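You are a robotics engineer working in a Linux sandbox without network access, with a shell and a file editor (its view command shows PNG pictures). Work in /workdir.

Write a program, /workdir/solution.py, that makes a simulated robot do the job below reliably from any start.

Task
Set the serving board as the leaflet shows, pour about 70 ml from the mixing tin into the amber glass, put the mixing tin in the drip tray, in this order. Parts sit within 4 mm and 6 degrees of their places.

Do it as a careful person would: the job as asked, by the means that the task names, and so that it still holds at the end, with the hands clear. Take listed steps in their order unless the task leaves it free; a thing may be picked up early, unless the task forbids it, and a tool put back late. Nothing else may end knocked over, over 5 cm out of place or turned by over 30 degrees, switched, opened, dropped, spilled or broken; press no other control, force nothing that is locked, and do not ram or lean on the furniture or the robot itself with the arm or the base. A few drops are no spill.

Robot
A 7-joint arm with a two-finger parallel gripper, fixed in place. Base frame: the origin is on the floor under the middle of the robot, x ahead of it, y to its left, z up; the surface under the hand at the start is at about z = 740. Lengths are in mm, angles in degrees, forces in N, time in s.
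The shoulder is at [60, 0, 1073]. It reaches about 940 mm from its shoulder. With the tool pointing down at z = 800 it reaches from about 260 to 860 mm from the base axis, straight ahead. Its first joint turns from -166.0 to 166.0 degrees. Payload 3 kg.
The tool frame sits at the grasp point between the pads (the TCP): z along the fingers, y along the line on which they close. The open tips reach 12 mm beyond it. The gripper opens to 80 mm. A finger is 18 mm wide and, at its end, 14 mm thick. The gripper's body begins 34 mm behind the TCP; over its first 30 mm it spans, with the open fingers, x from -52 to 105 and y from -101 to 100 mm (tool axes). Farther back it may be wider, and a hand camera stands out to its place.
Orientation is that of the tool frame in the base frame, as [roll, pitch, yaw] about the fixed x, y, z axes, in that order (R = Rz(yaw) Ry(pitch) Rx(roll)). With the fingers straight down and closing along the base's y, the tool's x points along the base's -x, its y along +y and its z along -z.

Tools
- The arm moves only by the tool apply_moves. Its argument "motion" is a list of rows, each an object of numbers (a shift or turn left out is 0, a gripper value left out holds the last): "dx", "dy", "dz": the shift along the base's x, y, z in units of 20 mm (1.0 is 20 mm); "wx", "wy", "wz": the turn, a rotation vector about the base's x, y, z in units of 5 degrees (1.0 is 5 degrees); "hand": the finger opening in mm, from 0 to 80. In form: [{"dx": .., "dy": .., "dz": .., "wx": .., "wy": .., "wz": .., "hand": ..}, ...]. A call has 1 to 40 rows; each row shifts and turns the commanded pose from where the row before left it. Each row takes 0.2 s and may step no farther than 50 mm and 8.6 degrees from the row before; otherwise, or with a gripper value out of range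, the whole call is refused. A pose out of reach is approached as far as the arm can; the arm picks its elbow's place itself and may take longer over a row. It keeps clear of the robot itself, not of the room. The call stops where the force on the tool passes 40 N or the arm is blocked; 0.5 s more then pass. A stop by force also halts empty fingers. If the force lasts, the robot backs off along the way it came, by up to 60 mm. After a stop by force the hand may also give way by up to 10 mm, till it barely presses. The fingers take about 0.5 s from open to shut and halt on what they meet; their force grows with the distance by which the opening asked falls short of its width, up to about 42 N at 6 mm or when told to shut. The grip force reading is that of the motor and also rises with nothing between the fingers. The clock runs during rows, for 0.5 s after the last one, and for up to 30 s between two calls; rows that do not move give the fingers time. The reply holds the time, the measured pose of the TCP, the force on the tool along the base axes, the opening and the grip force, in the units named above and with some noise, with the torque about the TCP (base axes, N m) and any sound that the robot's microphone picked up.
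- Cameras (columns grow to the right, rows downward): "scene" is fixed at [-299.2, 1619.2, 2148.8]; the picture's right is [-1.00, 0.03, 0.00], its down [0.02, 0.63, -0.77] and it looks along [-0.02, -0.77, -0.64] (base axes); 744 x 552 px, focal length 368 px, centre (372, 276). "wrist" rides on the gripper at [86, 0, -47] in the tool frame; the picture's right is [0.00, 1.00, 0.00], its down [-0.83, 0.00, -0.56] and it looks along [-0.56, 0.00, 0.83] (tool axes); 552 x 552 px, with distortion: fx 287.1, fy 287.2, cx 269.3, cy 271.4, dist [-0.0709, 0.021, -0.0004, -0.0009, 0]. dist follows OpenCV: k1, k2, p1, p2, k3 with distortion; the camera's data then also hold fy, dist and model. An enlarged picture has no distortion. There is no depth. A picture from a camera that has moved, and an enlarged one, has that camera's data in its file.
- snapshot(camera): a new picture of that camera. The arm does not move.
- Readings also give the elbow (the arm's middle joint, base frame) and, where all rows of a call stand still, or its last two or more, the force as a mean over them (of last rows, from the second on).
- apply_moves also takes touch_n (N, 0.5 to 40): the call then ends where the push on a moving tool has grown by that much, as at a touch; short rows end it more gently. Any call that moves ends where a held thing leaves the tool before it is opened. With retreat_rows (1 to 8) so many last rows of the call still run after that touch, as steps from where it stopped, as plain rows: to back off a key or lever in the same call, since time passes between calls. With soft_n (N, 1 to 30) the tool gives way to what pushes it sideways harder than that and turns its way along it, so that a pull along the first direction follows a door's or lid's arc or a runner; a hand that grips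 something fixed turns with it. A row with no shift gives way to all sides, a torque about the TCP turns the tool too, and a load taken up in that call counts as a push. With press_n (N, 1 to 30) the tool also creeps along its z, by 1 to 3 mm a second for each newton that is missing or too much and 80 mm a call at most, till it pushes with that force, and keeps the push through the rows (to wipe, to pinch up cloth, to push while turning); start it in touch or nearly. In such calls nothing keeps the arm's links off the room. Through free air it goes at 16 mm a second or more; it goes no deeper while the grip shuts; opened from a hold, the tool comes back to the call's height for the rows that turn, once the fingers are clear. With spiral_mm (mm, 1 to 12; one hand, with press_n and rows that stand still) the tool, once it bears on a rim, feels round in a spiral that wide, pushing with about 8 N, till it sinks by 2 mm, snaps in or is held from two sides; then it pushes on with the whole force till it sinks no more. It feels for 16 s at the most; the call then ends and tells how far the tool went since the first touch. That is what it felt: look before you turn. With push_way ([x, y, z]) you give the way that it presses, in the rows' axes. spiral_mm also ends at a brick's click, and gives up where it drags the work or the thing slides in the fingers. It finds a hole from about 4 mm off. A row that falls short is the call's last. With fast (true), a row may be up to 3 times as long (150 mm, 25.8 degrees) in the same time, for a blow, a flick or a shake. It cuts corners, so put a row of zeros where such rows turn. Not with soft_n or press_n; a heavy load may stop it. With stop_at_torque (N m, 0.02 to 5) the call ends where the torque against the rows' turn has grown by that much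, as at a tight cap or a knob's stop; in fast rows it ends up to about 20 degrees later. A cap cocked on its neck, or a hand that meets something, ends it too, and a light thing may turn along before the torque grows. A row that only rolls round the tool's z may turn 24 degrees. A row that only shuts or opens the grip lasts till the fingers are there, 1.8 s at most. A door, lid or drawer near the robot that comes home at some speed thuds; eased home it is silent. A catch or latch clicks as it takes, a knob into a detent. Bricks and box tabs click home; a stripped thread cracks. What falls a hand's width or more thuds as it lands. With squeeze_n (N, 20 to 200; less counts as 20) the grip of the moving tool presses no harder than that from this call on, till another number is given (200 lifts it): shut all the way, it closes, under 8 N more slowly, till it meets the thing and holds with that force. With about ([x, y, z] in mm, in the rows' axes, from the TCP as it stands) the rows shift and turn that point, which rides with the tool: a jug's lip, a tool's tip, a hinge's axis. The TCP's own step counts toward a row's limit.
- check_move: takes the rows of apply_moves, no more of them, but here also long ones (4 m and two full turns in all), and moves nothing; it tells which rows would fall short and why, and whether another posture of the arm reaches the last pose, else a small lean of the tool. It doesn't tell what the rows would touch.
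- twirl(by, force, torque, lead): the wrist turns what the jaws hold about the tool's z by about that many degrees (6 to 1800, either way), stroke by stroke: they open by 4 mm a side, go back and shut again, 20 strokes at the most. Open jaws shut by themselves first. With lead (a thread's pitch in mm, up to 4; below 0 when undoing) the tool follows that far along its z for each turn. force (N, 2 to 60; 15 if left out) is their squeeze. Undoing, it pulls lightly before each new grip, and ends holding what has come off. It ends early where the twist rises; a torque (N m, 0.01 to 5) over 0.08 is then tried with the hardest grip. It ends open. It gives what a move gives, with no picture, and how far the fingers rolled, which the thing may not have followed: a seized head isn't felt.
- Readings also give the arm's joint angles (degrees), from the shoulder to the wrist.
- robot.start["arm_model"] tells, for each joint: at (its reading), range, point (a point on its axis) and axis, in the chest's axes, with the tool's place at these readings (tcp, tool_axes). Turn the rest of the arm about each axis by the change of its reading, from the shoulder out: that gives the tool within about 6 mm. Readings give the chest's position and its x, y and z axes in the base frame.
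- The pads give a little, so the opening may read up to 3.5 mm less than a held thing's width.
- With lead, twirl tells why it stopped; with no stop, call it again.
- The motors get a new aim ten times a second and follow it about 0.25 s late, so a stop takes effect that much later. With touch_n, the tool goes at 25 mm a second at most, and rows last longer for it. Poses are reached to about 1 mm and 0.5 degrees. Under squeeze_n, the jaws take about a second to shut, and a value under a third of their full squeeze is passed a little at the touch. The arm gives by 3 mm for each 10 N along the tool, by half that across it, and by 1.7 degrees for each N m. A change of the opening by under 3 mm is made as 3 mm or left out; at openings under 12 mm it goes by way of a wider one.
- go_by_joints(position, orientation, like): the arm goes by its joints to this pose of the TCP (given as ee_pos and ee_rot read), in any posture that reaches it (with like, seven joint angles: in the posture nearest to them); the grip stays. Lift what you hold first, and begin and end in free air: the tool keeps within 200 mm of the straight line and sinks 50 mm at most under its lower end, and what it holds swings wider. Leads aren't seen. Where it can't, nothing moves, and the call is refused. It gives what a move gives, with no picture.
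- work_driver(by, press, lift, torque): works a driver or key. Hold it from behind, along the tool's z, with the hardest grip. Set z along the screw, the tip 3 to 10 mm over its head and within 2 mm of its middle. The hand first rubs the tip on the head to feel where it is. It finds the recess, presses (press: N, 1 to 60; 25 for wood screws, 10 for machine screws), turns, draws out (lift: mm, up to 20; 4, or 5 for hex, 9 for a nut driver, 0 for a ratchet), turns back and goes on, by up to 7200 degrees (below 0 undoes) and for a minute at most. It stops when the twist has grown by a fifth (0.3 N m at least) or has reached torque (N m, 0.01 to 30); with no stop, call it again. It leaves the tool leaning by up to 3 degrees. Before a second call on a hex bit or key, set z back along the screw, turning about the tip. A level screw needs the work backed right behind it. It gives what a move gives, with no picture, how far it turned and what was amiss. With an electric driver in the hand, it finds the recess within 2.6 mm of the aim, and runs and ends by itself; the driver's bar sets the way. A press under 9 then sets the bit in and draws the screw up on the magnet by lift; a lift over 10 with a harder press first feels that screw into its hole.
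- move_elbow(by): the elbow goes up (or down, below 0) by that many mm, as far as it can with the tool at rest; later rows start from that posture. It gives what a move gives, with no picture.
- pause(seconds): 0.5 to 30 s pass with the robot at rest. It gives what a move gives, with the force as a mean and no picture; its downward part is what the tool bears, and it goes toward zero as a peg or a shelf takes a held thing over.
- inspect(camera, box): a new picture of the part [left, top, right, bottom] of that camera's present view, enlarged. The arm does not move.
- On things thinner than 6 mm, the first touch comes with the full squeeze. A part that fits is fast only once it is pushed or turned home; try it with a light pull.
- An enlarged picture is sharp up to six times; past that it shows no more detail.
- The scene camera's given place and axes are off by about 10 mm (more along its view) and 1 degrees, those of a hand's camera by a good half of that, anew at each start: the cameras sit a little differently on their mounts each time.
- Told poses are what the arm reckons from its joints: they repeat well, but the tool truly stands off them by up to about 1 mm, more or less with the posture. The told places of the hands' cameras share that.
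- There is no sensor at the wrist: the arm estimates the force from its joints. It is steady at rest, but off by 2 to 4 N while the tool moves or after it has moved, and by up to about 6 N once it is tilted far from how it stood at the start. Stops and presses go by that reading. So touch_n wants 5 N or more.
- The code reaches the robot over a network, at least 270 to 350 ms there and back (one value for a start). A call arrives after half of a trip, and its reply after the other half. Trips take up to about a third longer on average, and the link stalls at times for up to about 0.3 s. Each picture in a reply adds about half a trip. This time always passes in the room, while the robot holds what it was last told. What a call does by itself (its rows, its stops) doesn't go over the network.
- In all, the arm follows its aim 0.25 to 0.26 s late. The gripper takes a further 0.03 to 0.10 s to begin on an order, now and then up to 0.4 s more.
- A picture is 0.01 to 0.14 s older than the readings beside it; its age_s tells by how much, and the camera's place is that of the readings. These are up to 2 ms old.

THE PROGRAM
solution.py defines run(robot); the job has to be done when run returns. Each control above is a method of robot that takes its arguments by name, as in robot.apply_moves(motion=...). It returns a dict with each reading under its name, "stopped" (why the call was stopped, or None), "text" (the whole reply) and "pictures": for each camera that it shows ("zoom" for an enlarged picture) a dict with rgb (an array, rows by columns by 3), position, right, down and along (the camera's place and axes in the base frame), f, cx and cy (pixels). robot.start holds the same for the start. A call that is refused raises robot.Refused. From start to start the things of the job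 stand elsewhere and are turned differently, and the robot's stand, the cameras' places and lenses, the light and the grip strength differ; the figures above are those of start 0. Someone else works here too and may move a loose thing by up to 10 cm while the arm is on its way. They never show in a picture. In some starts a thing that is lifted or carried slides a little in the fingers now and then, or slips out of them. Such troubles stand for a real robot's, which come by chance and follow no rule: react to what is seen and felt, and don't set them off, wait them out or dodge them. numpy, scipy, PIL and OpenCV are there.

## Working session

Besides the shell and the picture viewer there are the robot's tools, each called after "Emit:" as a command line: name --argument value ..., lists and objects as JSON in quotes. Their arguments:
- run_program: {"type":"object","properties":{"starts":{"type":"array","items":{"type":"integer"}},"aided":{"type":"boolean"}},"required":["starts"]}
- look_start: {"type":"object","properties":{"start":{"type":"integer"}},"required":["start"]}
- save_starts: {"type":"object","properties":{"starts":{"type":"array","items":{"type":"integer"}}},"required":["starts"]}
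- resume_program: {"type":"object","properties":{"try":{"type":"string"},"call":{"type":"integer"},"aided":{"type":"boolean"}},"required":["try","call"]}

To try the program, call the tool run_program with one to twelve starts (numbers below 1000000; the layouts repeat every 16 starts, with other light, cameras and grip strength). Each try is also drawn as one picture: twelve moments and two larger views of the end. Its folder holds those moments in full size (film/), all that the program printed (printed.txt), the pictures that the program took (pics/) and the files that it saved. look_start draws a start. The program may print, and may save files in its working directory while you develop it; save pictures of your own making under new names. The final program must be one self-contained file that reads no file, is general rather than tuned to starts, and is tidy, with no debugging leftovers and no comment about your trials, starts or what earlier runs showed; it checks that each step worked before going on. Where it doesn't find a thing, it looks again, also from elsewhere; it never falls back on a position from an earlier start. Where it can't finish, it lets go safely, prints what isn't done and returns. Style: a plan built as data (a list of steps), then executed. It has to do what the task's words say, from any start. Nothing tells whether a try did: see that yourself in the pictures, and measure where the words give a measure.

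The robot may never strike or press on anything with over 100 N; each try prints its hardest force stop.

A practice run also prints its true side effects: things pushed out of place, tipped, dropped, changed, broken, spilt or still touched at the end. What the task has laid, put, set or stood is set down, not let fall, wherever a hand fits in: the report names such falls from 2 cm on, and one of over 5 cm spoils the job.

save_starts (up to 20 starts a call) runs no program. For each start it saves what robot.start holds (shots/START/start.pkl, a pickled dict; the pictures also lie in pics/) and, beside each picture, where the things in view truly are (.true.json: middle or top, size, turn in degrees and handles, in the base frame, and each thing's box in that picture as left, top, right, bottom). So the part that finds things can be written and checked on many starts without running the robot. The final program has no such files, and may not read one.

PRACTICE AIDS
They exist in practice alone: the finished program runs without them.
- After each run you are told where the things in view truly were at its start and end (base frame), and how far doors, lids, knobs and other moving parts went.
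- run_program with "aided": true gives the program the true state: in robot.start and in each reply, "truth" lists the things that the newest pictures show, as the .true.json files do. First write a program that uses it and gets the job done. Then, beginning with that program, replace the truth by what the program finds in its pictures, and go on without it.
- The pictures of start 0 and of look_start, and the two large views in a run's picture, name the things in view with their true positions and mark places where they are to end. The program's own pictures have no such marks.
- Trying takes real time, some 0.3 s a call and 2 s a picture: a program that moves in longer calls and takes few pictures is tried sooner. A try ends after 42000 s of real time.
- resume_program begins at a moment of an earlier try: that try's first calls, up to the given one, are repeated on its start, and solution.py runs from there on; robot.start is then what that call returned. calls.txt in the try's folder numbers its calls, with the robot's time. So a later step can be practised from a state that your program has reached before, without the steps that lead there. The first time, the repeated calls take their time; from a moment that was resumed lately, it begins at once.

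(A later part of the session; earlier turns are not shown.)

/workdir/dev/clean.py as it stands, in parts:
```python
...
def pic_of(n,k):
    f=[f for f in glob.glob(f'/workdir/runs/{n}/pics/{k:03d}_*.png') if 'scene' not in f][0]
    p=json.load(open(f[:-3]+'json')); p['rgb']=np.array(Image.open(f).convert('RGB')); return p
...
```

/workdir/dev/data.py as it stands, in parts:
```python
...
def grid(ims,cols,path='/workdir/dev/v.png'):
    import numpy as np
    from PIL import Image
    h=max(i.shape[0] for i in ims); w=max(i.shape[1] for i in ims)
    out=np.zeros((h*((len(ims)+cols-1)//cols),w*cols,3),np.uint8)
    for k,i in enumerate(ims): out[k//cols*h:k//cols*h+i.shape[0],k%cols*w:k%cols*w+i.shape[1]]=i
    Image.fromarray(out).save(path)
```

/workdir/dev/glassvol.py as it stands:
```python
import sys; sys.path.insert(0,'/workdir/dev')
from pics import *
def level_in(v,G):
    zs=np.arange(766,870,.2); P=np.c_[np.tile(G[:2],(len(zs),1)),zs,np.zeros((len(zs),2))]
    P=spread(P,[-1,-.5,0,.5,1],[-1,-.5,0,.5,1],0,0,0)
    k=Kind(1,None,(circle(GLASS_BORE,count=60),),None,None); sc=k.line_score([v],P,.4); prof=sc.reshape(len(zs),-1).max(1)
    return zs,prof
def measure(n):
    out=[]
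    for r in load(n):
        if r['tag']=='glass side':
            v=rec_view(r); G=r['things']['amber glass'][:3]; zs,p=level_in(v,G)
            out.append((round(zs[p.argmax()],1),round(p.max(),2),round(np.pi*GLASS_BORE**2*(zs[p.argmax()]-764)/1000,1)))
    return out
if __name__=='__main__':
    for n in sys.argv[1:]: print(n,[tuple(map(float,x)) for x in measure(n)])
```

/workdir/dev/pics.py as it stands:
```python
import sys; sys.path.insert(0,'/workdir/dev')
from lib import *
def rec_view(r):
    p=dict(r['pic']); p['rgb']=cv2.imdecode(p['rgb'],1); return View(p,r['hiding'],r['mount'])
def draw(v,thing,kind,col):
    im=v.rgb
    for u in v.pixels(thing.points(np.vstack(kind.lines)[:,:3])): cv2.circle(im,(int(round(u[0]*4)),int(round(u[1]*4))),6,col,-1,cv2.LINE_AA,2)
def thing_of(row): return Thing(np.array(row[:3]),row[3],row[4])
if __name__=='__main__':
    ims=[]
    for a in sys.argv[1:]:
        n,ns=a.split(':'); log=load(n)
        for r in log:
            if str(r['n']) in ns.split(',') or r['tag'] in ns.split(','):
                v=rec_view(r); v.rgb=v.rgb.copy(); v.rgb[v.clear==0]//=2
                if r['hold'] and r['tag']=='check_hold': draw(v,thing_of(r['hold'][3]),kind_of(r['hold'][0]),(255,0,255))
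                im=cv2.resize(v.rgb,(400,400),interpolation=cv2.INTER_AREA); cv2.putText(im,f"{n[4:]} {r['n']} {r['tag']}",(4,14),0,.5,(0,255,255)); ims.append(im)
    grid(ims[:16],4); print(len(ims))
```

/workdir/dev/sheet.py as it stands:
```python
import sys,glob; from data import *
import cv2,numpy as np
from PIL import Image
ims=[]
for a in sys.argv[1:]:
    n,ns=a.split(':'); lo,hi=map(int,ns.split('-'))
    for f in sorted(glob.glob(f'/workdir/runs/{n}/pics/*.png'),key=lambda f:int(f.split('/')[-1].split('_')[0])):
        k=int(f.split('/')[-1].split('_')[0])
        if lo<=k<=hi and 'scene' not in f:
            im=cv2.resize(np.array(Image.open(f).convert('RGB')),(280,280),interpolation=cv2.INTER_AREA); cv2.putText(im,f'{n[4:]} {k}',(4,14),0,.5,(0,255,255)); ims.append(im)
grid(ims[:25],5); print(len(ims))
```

```bash
cd /workdir; sed -n 1440,1880p solution.py
```

```text
class Worker:
    """Carries out the steps, and checks each part of them."""

    def __init__(self, robot):
        self.arm = Arm(robot)
        self.scene = Scene(self.arm)
        self.planner = Planner(self.scene)
        self.origin, self.first_volume, self.homes, self.mended = None, None, {}, []

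    def pace(self):
        hold = self.scene.hold
        return GENTLY if hold and hold.name in ("mixing tin", *self.scene.ice_in) else CARRY

    def come_over(self, name, pose):
        self.planner.tried.append(pose)
        self.arm.travel(pose.raised_to(TRAVEL_HEIGHT), **self.pace())
        self.scene.check_neighbours(name)

    def rise(self):
        pose = self.arm.pose
        if not self.scene.hold and pose.point[2] < TABLE + TIN_HEIGHT:
            pose = stand_off(pose)
        self.arm.move(pose, pose.raised_to(max(TRAVEL_HEIGHT, pose.point[2])), **self.pace())

    def holds_on(self):
        """Whether the thing is still in the hand. A soft thing cannot be felt there."""
        grip = grip_of(self.scene.hold.name)
        return self.scene.check_hold() if grip.shut else self.arm.opening > 0.7 * grip.width

    def see_hold(self):
        """Notes how the thing sits in the hand. Ice only has to be there, as it is let fall."""
        name = self.scene.hold.name
        if not self.holds_on():
            raise Trouble(f"the {name} has left the hand")
        if not (grip_of(name).shut or name.startswith("ice") or self.scene.hold.makeshift):
            self.scene.check_hold()

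    def let_go(self):
        scene, name = self.scene, self.scene.hold.name
        scene.things[name], scene.hold = scene.held(), None
        self.arm.grip(grip_of(name).wide)

    def take(self, hold, planned):
        """Looks closely at a thing, grips it, lifts it a little and makes sure of the hold."""
        arm, scene, name, grip = self.arm, self.scene, hold.name, grip_of(hold.name)
        thought, hover = scene[name], stand_off(planned)
        peak = scene.hull(name)[:, 2].max()
        arm.grip(grip.wide)
        self.come_over(name, hover)
        arm.move(hover.raised_to(peak + max(45, 105 - (hover.axes @ CAMERA_AT)[2])))
        thing = scene.examine(name)
        period = 360.0 if thing.tilt else kind_of(name).period
        turn = wrap(thing.yaw - thought.yaw, period) if period else 0.0
        if apart(thing.top, thought.top) > 9 or abs(thing.tilt - thought.tilt) + abs(turn) > 12:
            raise Trouble(f"the {name} has shifted")
        pose = hold.pose_for(thing.top, planned.heading + turn, hold.lean - planned.lean)
        arm.settle(stand_off(pose).raised_to(peak + 24))
        if apart(scene.confirm(name, scene.picture(thing.top, 100.0)).top, thing.top) > 5:
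            raise Trouble(f"the {name} has shifted")
        if arm.feel_down(pose.point[2]) or (hold.sideways and arm.feel_to(pose)):
            raise Trouble(f"the hand met something on its way to the {name}")
        arm.settle(pose)
        (arm.pinch if grip.shut else arm.grip)(grip.shut)
        if abs(arm.opening - grip.width) > (12 if hold.makeshift else 3):
            arm.grip(grip.wide)
            raise Trouble(f"the fingers did not close well on the {name}")
        scene.hold, self.origin, depth = hold, scene.things.pop(name), hold.offset[2]
        hold.lean += pose_of(*arm.measured()).lean - pose.lean
        arm.move(pose.shifted(45 * UP), **GENTLY)
        self.see_hold()
        if depth - hold.offset[2] > 0.5 * grip.reach:
            arm.feel_down(pose.point[2])
            self.let_go()
            raise Trouble(f"the {name} has slid too far in the fingers")

    def lower(self, goal, heading):
        """Lowers the held thing till it bears, and lets go once it is down at the goal."""
        arm, scene, name = self.arm, self.scene, self.scene.hold.name
        pose = scene.hold.pose_for(goal.top, heading)

        def short():
            return scene.held().top[2] - goal.top[2]

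        arm.settle(pose.shifted(30 * UP))
        arm.feel_down(pose.point[2] - grip_of(name).push, step=2.5)
        if short() > 3:
            self.see_hold()
        if short() > 5 and name.endswith("glass"):
            arm.press_down(force=8.0, spiral=4.0)
        if short() > 5:
            raise Missing(f"the {name} does not go down to its place")
        self.let_go()
        scene[name].top[2] = goal.top[2]

    def spots(self, name, near):
        """Free places on the table for a thing, the nearest first."""
        spots = sorted(self.scene.free_spots(name), key=lambda spot: apart(spot, near))
        if not spots:
            raise Trouble(f"there is no free place for the {name}")
        kind, hold = kind_of(name), self.scene.hold
        height, tilt = kind.toppled if hold and hold.lie[1] else (kind.height, 0.0)
        return [Thing(spot + height * UP, 50.0 * count, tilt) for count, spot in enumerate(spots)]

    def set_aside(self, places=None):
        """Sets the held thing down by feel; at or near where it was, unless places are given."""
        arm, name, origin = self.arm, self.scene.hold.name, self.origin
        places = places or ([] if origin.tilt else [origin]) + self.spots(name, origin.top)
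        rating, _, pose = self.planner.put_down(places[:160], *self.planner.under(places[0]))
        if rating < UNFIT:
            raise Trouble(f"the hand has no room to set the {name} down")
        arm.travel(pose.raised_to(TRAVEL_HEIGHT), **self.pace())
        arm.move(pose.shifted(35 * UP), **self.pace())
        arm.feel_down(pose.point[2] - 2 * grip_of(name).push, step=2.5)
        self.let_go()
        self.rise()

    def move_tin_clear(self, *busy):
        """Stands the tin where it is easy to take from the side, and far from the busy places."""
        spots = self.spots("mixing tin", self.scene["board"].top)[:240]
        for berth in (150.0, 120.0, 90.0, 0.0):
            far = [spot for spot in spots if all(apart(spot.top, at) >= berth for at in busy)]
            rating, place, *_ = self.planner.side_grip(far[::1 + len(far) // 80] or spots[-1:])
            if rating > 3:
                break
        self.take(*self.planner.top_grip("mixing tin", place)[1:])
        self.set_aside([place])

    def shift(self, hold, pose):
        """Takes a thing as it can be taken, and lays it where there is room for a proper grip."""
        self.take(hold, pose)
        self.set_aside(self.planner.roomy(hold.name, self.spots(hold.name, self.origin.top)[:120]))

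    def fetch(self, step):
        """Sees to it that the hand holds the step's thing in a way that suits its goal."""
        scene, planner, goal = self.scene, self.planner, step.goal(self.scene)
        if scene.hold:
            needed = 3 if scene.hold.sideways else UNFIT
            if (scene.hold.name.startswith(step.name) and not scene.hold.makeshift
                    and planner.put_down([goal], step.onto)[0] > needed):
                return
            self.set_aside()
        for _ in range(3):
            rating, hold, pose = planner.best_grip(step)
            if rating < 3 and planner.best_grip(step, "mixing tin")[0] > rating + 3:
                waiting = scene.things.keys() - scene.placed.keys() - {*FLOORS, "mixing tin"}
                self.move_tin_clear(goal.top, *(scene[name].top for name in waiting))
            elif rating < UNFIT:
                break
            elif hold.makeshift:
                self.shift(hold, pose)
            else:
                return self.take(hold, pose)
        raise Missing(f"the hand has no room for the {step.name}")

    def aim(self, step):
        """Brings the held thing over its goal and looks at both. Gives the hand's heading."""
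        scene, kind = self.scene, kind_of(step.name)
        _, goal, pose = self.planner.put_down([step.goal(scene)], step.onto)
        self.come_over(step.name, pose)
        self.arm.move(pose.shifted(160 * UP), **self.pace())
        self.see_hold()
        if scene.hold.sideways or step.name in scene.ice_in:
            return pose.heading
        view = scene.picture(goal.top - kind.height * UP, 2 * kind_of(step.onto).radius + 40)
        if scene.shown(step.onto, view) > 0.25:
            seen = scene.confirm(step.onto, view)
            if seen.score > kind_of(step.onto).sure:
                scene.things[step.onto] = seen
        return pose.heading

    def look_down_on(self, point, height=TRAVEL_HEIGHT):
        """Brings the camera straight above the point, with the hand turned little."""
        arm = self.arm
        poses = [Pose(at_height(point, height), arm.pose.heading + turn, lean)
                 for turn in sorted(range(-150, 181, 30), key=abs) for lean in (20.0, 34.0, 5.0)]
        eye = CAMERA_AT + CAMERA_AXES @ self.scene.mount[:3]
        poses = [pose.shifted(-pose.axes @ eye * [1, 1, 0]) for pose in poses]
        rating = np.minimum(rate_poses(arm.linkage, self.scene.room(), poses, arm.opening), 9)
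        pose = poses[np.argmax(rating - self.planner.worn(poses))]
        arm.travel(pose)
        self.planner.tried.append(pose)

    def put(self, step):
        """Sets a thing at its goal, unless it is there already, and checks it from above."""
        scene = self.scene
        if scene.hold or not step.met_by(scene[step.name], scene):
            self.fetch(step)
            heading = self.aim(step)
            self.lower(step.goal(scene), heading)
            self.rise()
        self.look_down_on(scene[step.name].top)
        if step.onto in FLOORS:
            view = scene.picture(scene[step.onto].top, 2 * kind_of(step.onto).radius + 40)
            scene.things[step.onto] = scene.confirm(step.onto, view)
        view = scene.picture(scene[step.name].top, 110.0)
        if not step.met_by(scene.confirm(step.name, view, rise=True), scene):
            raise Missing(f"the {step.name} stands off its place")
        scene.things[step.name] = scene.confirm(step.name, view)
        scene.placed[step.name] = self.homes[step.name] = step
        self.planner.tried.clear()

    def drop(self, step):
        """Lets an ice block into a glass from just above the rim, as the fingers do not fit in."""
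        arm, scene = self.arm, self.scene
        self.fetch(step)
        heading = self.aim(step)
        pose = scene.hold.pose_for(step.goal(scene).top, heading)
        pose = pose.raised_to(scene[step.onto].top[2] + pad_drop(pose.lean) + 2.5)
        arm.settle(pose.shifted(30 * UP))
        if arm.feel_down(pose.point[2]) and self.holds_on():
            raise Missing(f"the ice block does not pass the rim of the {step.onto}")
        arm.settle(pose)
        scene.hold = None
        scene.ice_in[step.onto] = scene.ice_in.get(step.onto, 0) + 1
        arm.grip(grip_of(step.name).wide)

    def rock(self, pose, times):
        """Rocks the held glass, which squares its ice and lines it up against the wall ahead."""
        self.arm.move(pose, **GENTLY)
        swings = ROCKING * np.sin(np.arange(1, 20 * times + 1) * np.pi / 10)
        self.arm.run([replace(pose, lean=pose.lean + swing) for swing in swings])
        self.see_hold()

    def jerk(self, pose, stride):
        """The held glass gathers speed and stops short, so that its ice slides on."""
        way = stride * level(pose.heading)
        self.arm.move(pose.shifted(-1.5 * way), **GENTLY)
        self.arm.run([pose.shifted(share * way) for share in (-1.3, -0.9, -0.3, 0.5, 1.5)])

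    def centre_ice(self):
        """Lines up the ice in the held glass, and slides it to and fro till it is in the middle."""
        arm, scene, linkage = self.arm, self.scene, self.arm.linkage
        here, least = arm.pose.raised_to(TRAVEL_HEIGHT), {-1: SLIDE_STRIDE, 1: SLIDE_STRIDE}
        point = linkage.at_reach(here.point, min(apart(here.point, linkage.shoulder), 600.0))
        heading = linkage.bearing(point) + np.copysign(90, self.planner.turn(here))
        pose = Pose(point, heading, scene.hold.lean)
        arm.travel(pose, **GENTLY)
        for times, allowed in ((7, 1.3), (2, 1.6), (1, 2.0)):
            self.rock(pose, times)
            ahead, bias = AT_WALL, scene.ice_ahead() - AT_WALL
            bias = np.clip(bias - np.clip(bias, -0.7, 0.7), -3.0, 3.0)
            for _ in range(7):
                way = -1 if ahead > 0 else 1
                self.jerk(pose, way * min(least[way] + STRIDE_PER_MM * abs(ahead), LONGEST_STRIDE))
                ahead = scene.ice_ahead() - bias
                if abs(ahead) < allowed:
                    return
                least[way] -= 0.4 * STRIDE_PER_MM * way * ahead

    def right_ice(self, step):
        """Sees to it that the ice in a glass lies in its middle and square with the board.

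        The hand takes the glass square with its ice, and sets it down square with the board.
        """
        scene, name, home = self.scene, step.onto, self.homes[step.onto]
        alike = scene.ice_in[name] == 1
        for rounds in itertools.count():
            if name not in scene.placed:
                self.put(home)
            self.look_down_on(scene[name].top, scene[name].top[2] + 45)
            block = scene.top_block(name)
            off, turn = np.linalg.norm(block.top), wrap(block.yaw - scene["board"].yaw, 90)
            centred = block.score > 0.75 and off < ICE_SLACK
            if centred and abs(turn) < ICE_TWIST:
                return
            if self.mended.count(step) == MENDINGS:
                raise Flaw(f"the top block stays {off:.0f} mm and {turn:.0f} degrees off")
            self.mended.append(step)
            alike = alike or (rounds > 0 and abs(turn) < 10)
            twist = turn if alike else turn - np.clip(turn, -ROCKED_SQUARE, ROCKED_SQUARE)
            scene[name].yaw = scene["board"].yaw + twist
            self.fetch(home)
            if not (alike and centred):
                self.centre_ice()

    def take_tin_from_side(self):
        if self.scene.hold:
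            self.set_aside()
        rating, _, hold, pose = self.planner.side_grip([self.scene["mixing tin"]])
        if rating < 7:
            self.move_tin_clear()
            rating, _, hold, pose = self.planner.side_grip([self.scene["mixing tin"]])
        if rating < 0:
            raise Missing("the hand has no room to pour with the mixing tin")
        self.take(hold, pose)

    def volume_in_tin(self):
        self.arm.wait(1.0)
        self.see_hold()
        tin = self.scene.held()
        return volume_seen(self.scene.picture(tin.top - 15 * UP, 90.0).hidden_by([]), tin)

    def tip(self, heading, side, volume, keep):
        """Rolls the tin over the strainer till it would keep that much, and back upright."""
        arm, scene = self.arm, self.scene
        first, last = tilt_keeping(volume) - 6, tilt_keeping(keep)

        def poses(tilts):
            pouring = Pouring(scene.hold, scene["strainer"].top)
            return [pouring.pose(heading, side * max(tilt, 1e-3)) for tilt in tilts]

        def eased(start, end, rows):
            return start + (end - start) * (1 - np.cos(np.linspace(0, np.pi, rows + 1)[1:])) / 2

        arm.travel(poses([0.0])[0], **GENTLY)
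        stopped = arm.follow(poses(eased(0.0, first, 16)))
        if not stopped and scene.check_hold():
            flow = np.linspace(first, last, 2 + int((last - first) / 1.2))
            stopped = arm.follow(poses([*flow, *[last] * 10, *eased(last, 0.0, 19)]))
        if abs(arm.pose.roll) > 1:
            arm.follow(poses(eased(abs(arm.pose.roll), 0.0, 19)))
            raise Trouble(f"the pour was broken off ({stopped or 'the tin is not seen well'})")

    def pour(self, step):
        scene = self.scene
        if not (scene.hold and scene.hold.sideways):
            self.take_tin_from_side()
        volume = self.volume_in_tin()
        self.first_volume = self.first_volume or volume
        wanted = max(self.first_volume - step.volume, 0.0)
        keep = wanted - CLING
        _, heading, side = self.planner.pours(scene.hold)[np.sign(self.planner.turn(self.arm.pose))]
        for _ in range(3):
            if volume < wanted + 4:
                print(f"Poured {self.first_volume - volume:.0f} ml.")
                if abs(self.first_volume - volume - step.volume) > 10:
                    raise Flaw("the measure is off")
                return
            self.tip(heading, side, volume, keep)
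            volume = self.volume_in_tin()
            keep -= volume - wanted
        raise Trouble("too little comes out of the tin")

    def recover(self, survey):
        """Brings the hand back to a safe height, and looks at the table anew if that is asked."""
        arm, scene = self.arm, self.scene
        if scene.hold:
            arm.wait(0.6)
            if not self.holds_on():
                arm.grip(grip_of(scene.hold.name).wide)
                scene.things[scene.hold.name], scene.hold = self.origin, None
        self.rise()
        if survey:
            if scene.hold:
                self.set_aside()
            scene.survey()


# ---------------------------------------------------------------------------------------------
# The plan
# ---------------------------------------------------------------------------------------------

@dataclass(frozen=True)
class Step:
    """`skill` is done with the thing `name`, whose top is to end at `at` from the top of `onto`."""
    words: str
    skill: object
    name: str
    onto: str
    at: tuple = (0.0, 0.0, 0.0)
    slack: float = 3.5
    volume: float = 0.0

    def goal(self, scene):
        return Thing(scene[self.onto].points(self.at), scene["board"].yaw)

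    def met_by(self, thing, scene):
        goal = self.goal(scene)
        return apart(thing.top, goal.top) < self.slack and abs(thing.top[2] - goal.top[2]) < 7.5


def into_recess(name, recess):
    at = (*RECESSES[recess][0], KINDS[name].height - RECESS_DEPTH)
    return Step(f"the {name} in the {recess}", Worker.put, name, "board", at)


def ice_into(name):
    steps = []
    for count in (1, 2, 3):
        steps += [Step(f"ice block {count} into the {name}", Worker.drop, "ice block", name,
                       (0.0, 0.0, GRIPS["ice block"].reach + 2.5)),
                  Step(f"a square stack of {count} in the {name}", Worker.right_ice, "ice block",
                       name)]
    return steps


PLAN = [
    into_recess("soda glass", "end recess"),
    into_recess("amber glass", "middle recess"),
    *ice_into("amber glass"),
    *ice_into("soda glass"),
    into_recess("lime", "small recess"),
    Step("the strainer on the amber glass", Worker.put, "strainer", "amber glass",
         (0.0, 0.0, STRAINER_BAND)),
    Step("70 ml in the amber glass", Worker.pour, "mixing tin", "strainer", volume=70.0),
    Step("the mixing tin in the drip tray", Worker.put, "mixing tin", "drip tray",
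         (0.0, 0.0, TIN_HEIGHT + TRAY_FLOOR - DRIP_TRAY_HEIGHT), slack=15.0),
]
ATTEMPTS = 8


def carry_out(worker, step, refused):
    """Tries a step till it has worked. Tells whether the job can go on."""
    worker.planner.tried.clear()
    troubled, unsure = False, not worker.scene.things
    for _ in range(ATTEMPTS):
        try:
            if troubled or unsure:
                worker.recover(unsure)
            unsure = False
            step.skill(worker, step)
            print(f"Done: {step.words}.")
            return True
        except Flaw as flaw:
            print(f"Not done: {step.words}, as {flaw}.")
            return True
        except (Trouble, refused) as trouble:
            print(f"Trouble with {step.words}: {trouble}.")
            troubled, unsure = True, unsure or isinstance(trouble, Missing)
    return False


def run(robot):
    worker = Worker(robot)
    for count, step in enumerate(PLAN):
        if not carry_out(worker, step, robot.Refused):
            try:
                worker.recover(False)
                if worker.scene.hold:
                    worker.set_aside()
            except (Trouble, robot.Refused) as trouble:
                print(f"Trouble with letting go: {trouble}.")
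            print("Not done: " + "; ".join(step.words for step in PLAN[count:]) + ".")
            return
```

```bash
cd /workdir/dev; ls ../runs/044_start128/pics/*.png | sed 's/.*\///' | sort -n | tr '\n' ' ' | sed 's/_zoom.png/z/g; s/_wrist.png/w/g; s/_scene.png/s/g'; echo; head -5 ../runs/044_start128/calls.txt; sed -n 330,470p ../runs/044_start128/calls.txt | cut -c1-70 | paste - - | column -t | head -80
```

```text
000s 000w 003w 006w 010w 014w 016w 019w 022w 024w 027w 029w 036z 040z 049z 052w 054z 055z 065z 066z 072w 074z 079z 085z 090w 093z 094z 103z 104z 109w 112z 116z 123w 126z 138z 142w 144z 148z 155w 157z 170z 176w 178z 180z 185z 194z 195z 199z 201w 203z 210z 211z 214z 217w 219z 223z 229z 231w 233z 242z 243z 246z 249w 252z 255z 263w 265z 277z 281w 284z 288z 296w 298z 309z 312w 314z 318z 327w 329z 340z 343w 345z 348z 355z 363z 364z 367z 371z 373w 375z 383z 384z 387z 390w 393z 395z 401w 403z 412z 416w 418z 421z 428z 436z 437z 440z 443z 446z 449z 451w 454z 460z 461z 464z 467w 469z 473z 487z 491w 493z 494z 500z 501z 504w 507z 509z 516z 524w 526z 531z 536z 539w 541z 542z 548z 551w 553z 556z 564z 566z 567z 571z 575z 576z 585w 587z 590z 595z 597w 599z 600z 609z 610z 
1 1.1 s apply_moves
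2 5.0 s apply_moves
3 5.3 s snapshot
4 9.0 s apply_moves
5 9.4 s snapshotbash: column: command not found
```

```bash
cd /workdir/dev; python sheet.py 044_start128:345-473
```

```text
36
```

View /workdir/dev/v.png

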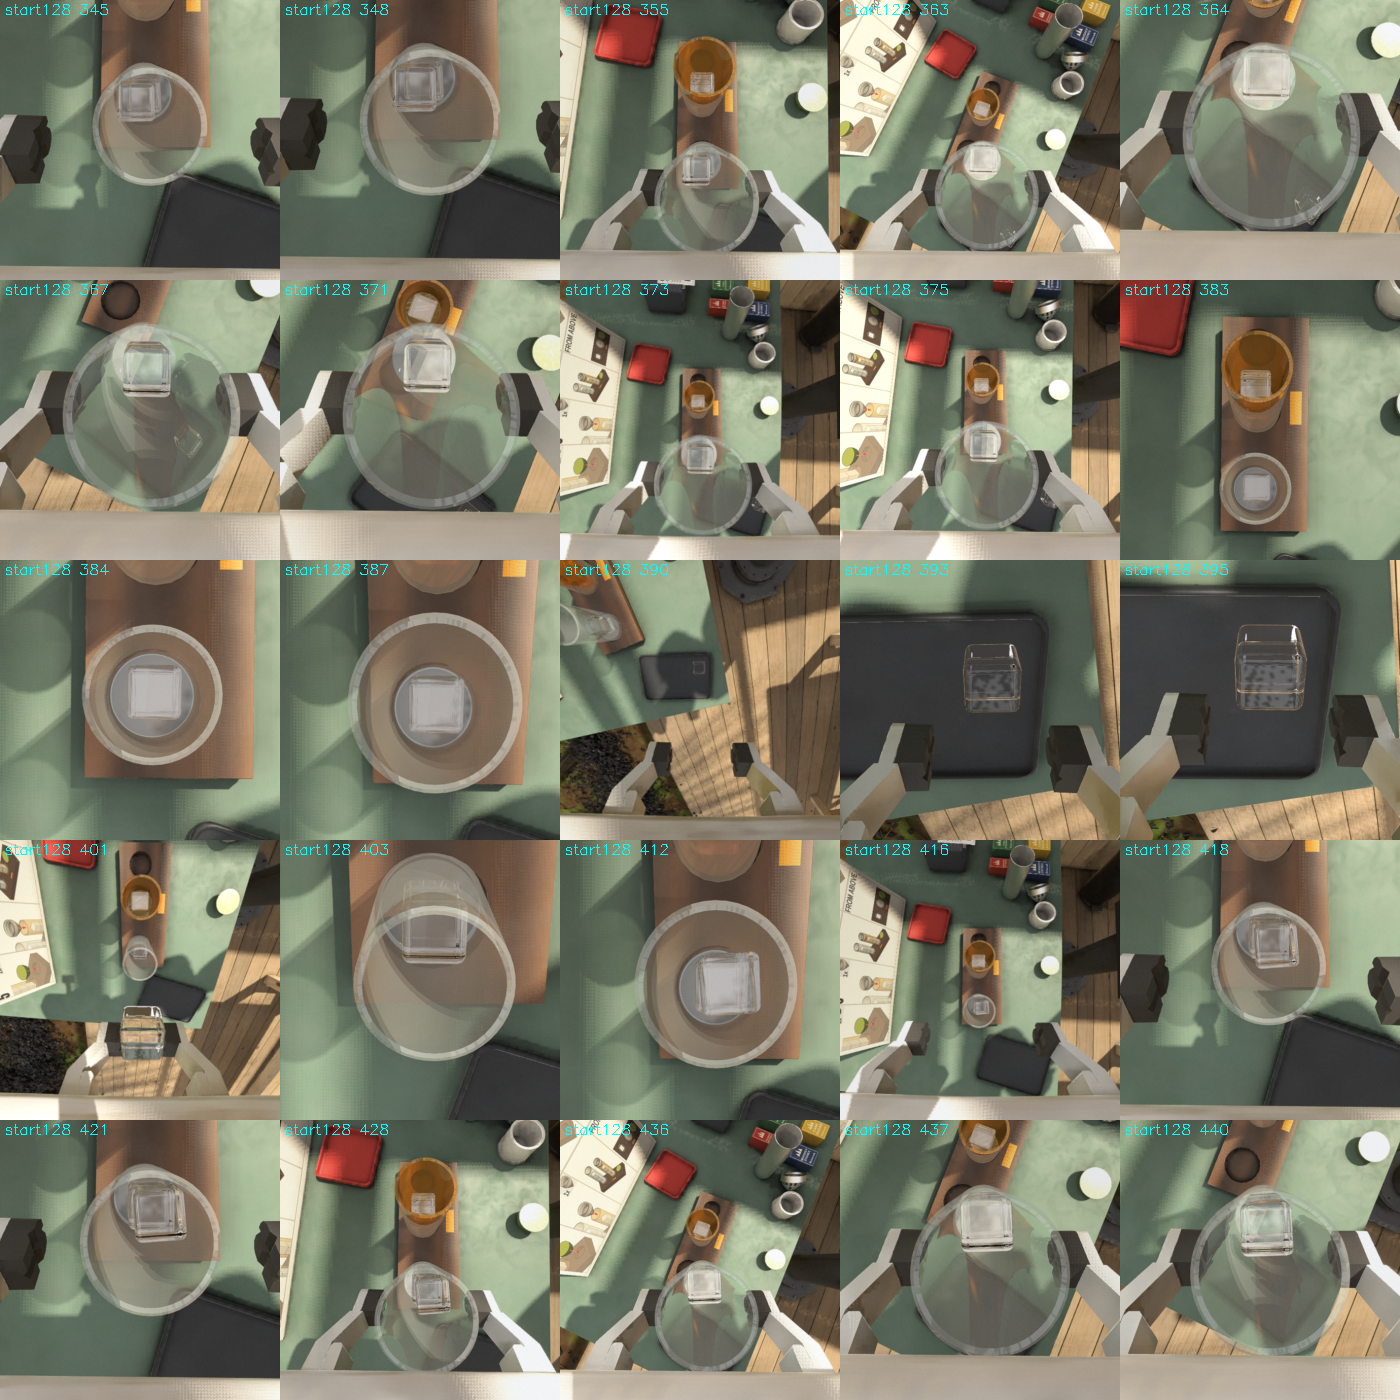

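```bash
cd /workdir/dev; python - <<'E'
from clean import *
n='044_start128'
ims=[cv2.resize(pic_of(n,k)['rgb'],(460,460),interpolation=cv2.INTER_AREA) for k in (437,440,443,446,449,464)]
grid(ims,3)
E
```

```text
(no output)
```

View /workdir/dev/v.png

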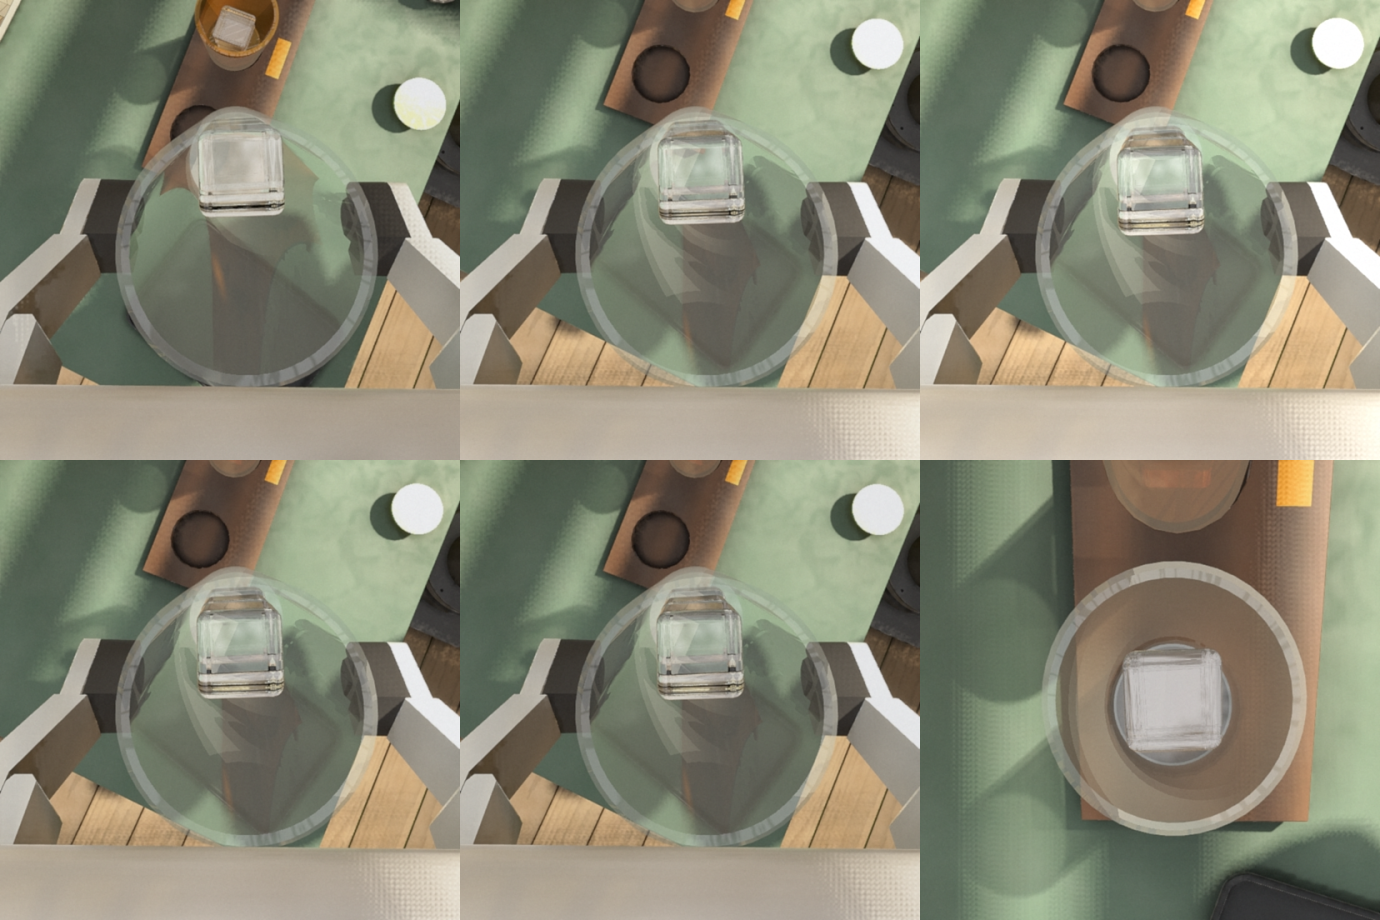

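```bash
cd /workdir/dev; cat chk.py; for r in 040 043; do python chk.py $r 2>&1 | cut -c1-260; done
```

```text
"""Per-start verdict from a hooks trace: last ice listing per glass and the glass level."""
import sys,re,glob
from glassvol import measure
for d in sorted(glob.glob(f'/workdir/runs/{sys.argv[1]}_*')):
    n=d.split('/')[-1]; L=open(d+'/trace.txt').read().split('\n'); out=[]
    for i,l in enumerate(L):
        if l.startswith('Done: a square stack of 3'):
            cs=eval(L[i-1].split('] ice ')[1]); out.append('%d cubes off %.1f yaw %d'%(len(cs),max((c[0][0]**2+c[0][1]**2)**.5 for c in cs),max(abs(c[1]) for c in cs)))
    print(n,out,[l for l in L if l.startswith(('Poured','Not done'))],[float(m[2]) for m in measure(n)],'rocks',sum('] rock' in l for l in L),'takes',sum('] take' in l for l in L))
Traceback (most recent call last):
  File "/workdir/dev/chk.py", line 9, in <module>
    print(n,out,[l for l in L if l.startswith(('Poured','Not done'))],[float(m[2]) for m in measure(n)],'rocks',sum('] rock' in l for l in L),'takes',sum('] take' in l for l in L))
                                                                                            ~~~~~~~^^^
  File "/workdir/dev/glassvol.py", line 10, in measure
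    for r in load(n):
             ~~~~^^^
  File "/workdir/dev/data.py", line 3, in load
    def load(n): return pickle.load(open(f'/workdir/runs/{n}/log.pkl','rb'))
                                    ~~~~^^^^^^^^^^^^^^^^^^^^^^^^^^^^^^^^^^^
FileNotFoundError: [Errno 2] No such file or directory: '/workdir/runs/040_start48/log.pkl'
043_start113 ['3 cubes off 2.0 yaw 3', '3 cubes off 1.0 yaw 1'] ['Poured 73 ml.'] [120.9, 116.7, 120.1] rocks 5 takes 16
043_start120 ['3 cubes off 1.0 yaw 1', '3 cubes off 1.4 yaw 4'] ['Poured 75 ml.'] [119.7, 115.9] rocks 3 takes 15
043_start121 ['3 cubes off 1.0 yaw 1', '3 cubes off 1.4 yaw 3'] ['Poured 70 ml.'] [114.2, 113.8, 113.4] rocks 2 takes 16
043_start122 ['3 cubes off 1.4 yaw 2'] ['Not done: a square stack of 3 in the soda glass; the lime in the small recess; the strainer on the amber glass; 70 ml in the amber glass; the mixing tin in the drip tray.'] [146.9, 95.7, 4.2] rocks 2 takes 18
043_start123 ['3 cubes off 2.2 yaw 2', '3 cubes off 1.4 yaw 0'] ['Poured 72 ml.'] [118.0, 119.7, 116.3] rocks 1 takes 14
043_start124 ['3 cubes off 1.0 yaw 0', '3 cubes off 2.2 yaw 3'] ['Poured 71 ml.'] [115.9, 116.7, 117.1] rocks 2 takes 15
043_start125 ['3 cubes off 2.3 yaw 1', '3 cubes off 1.4 yaw 1'] ['Poured 70 ml.', 'Not done: the mixing tin in the drip tray.'] [113.4, 108.3, 112.5] rocks 1 takes 14
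043_start127 ['3 cubes off 2.8 yaw 3', '3 cubes off 1.0 yaw 3'] ['Poured 68 ml.'] [111.3, 110.8, 107.5] rocks 7 takes 19
```

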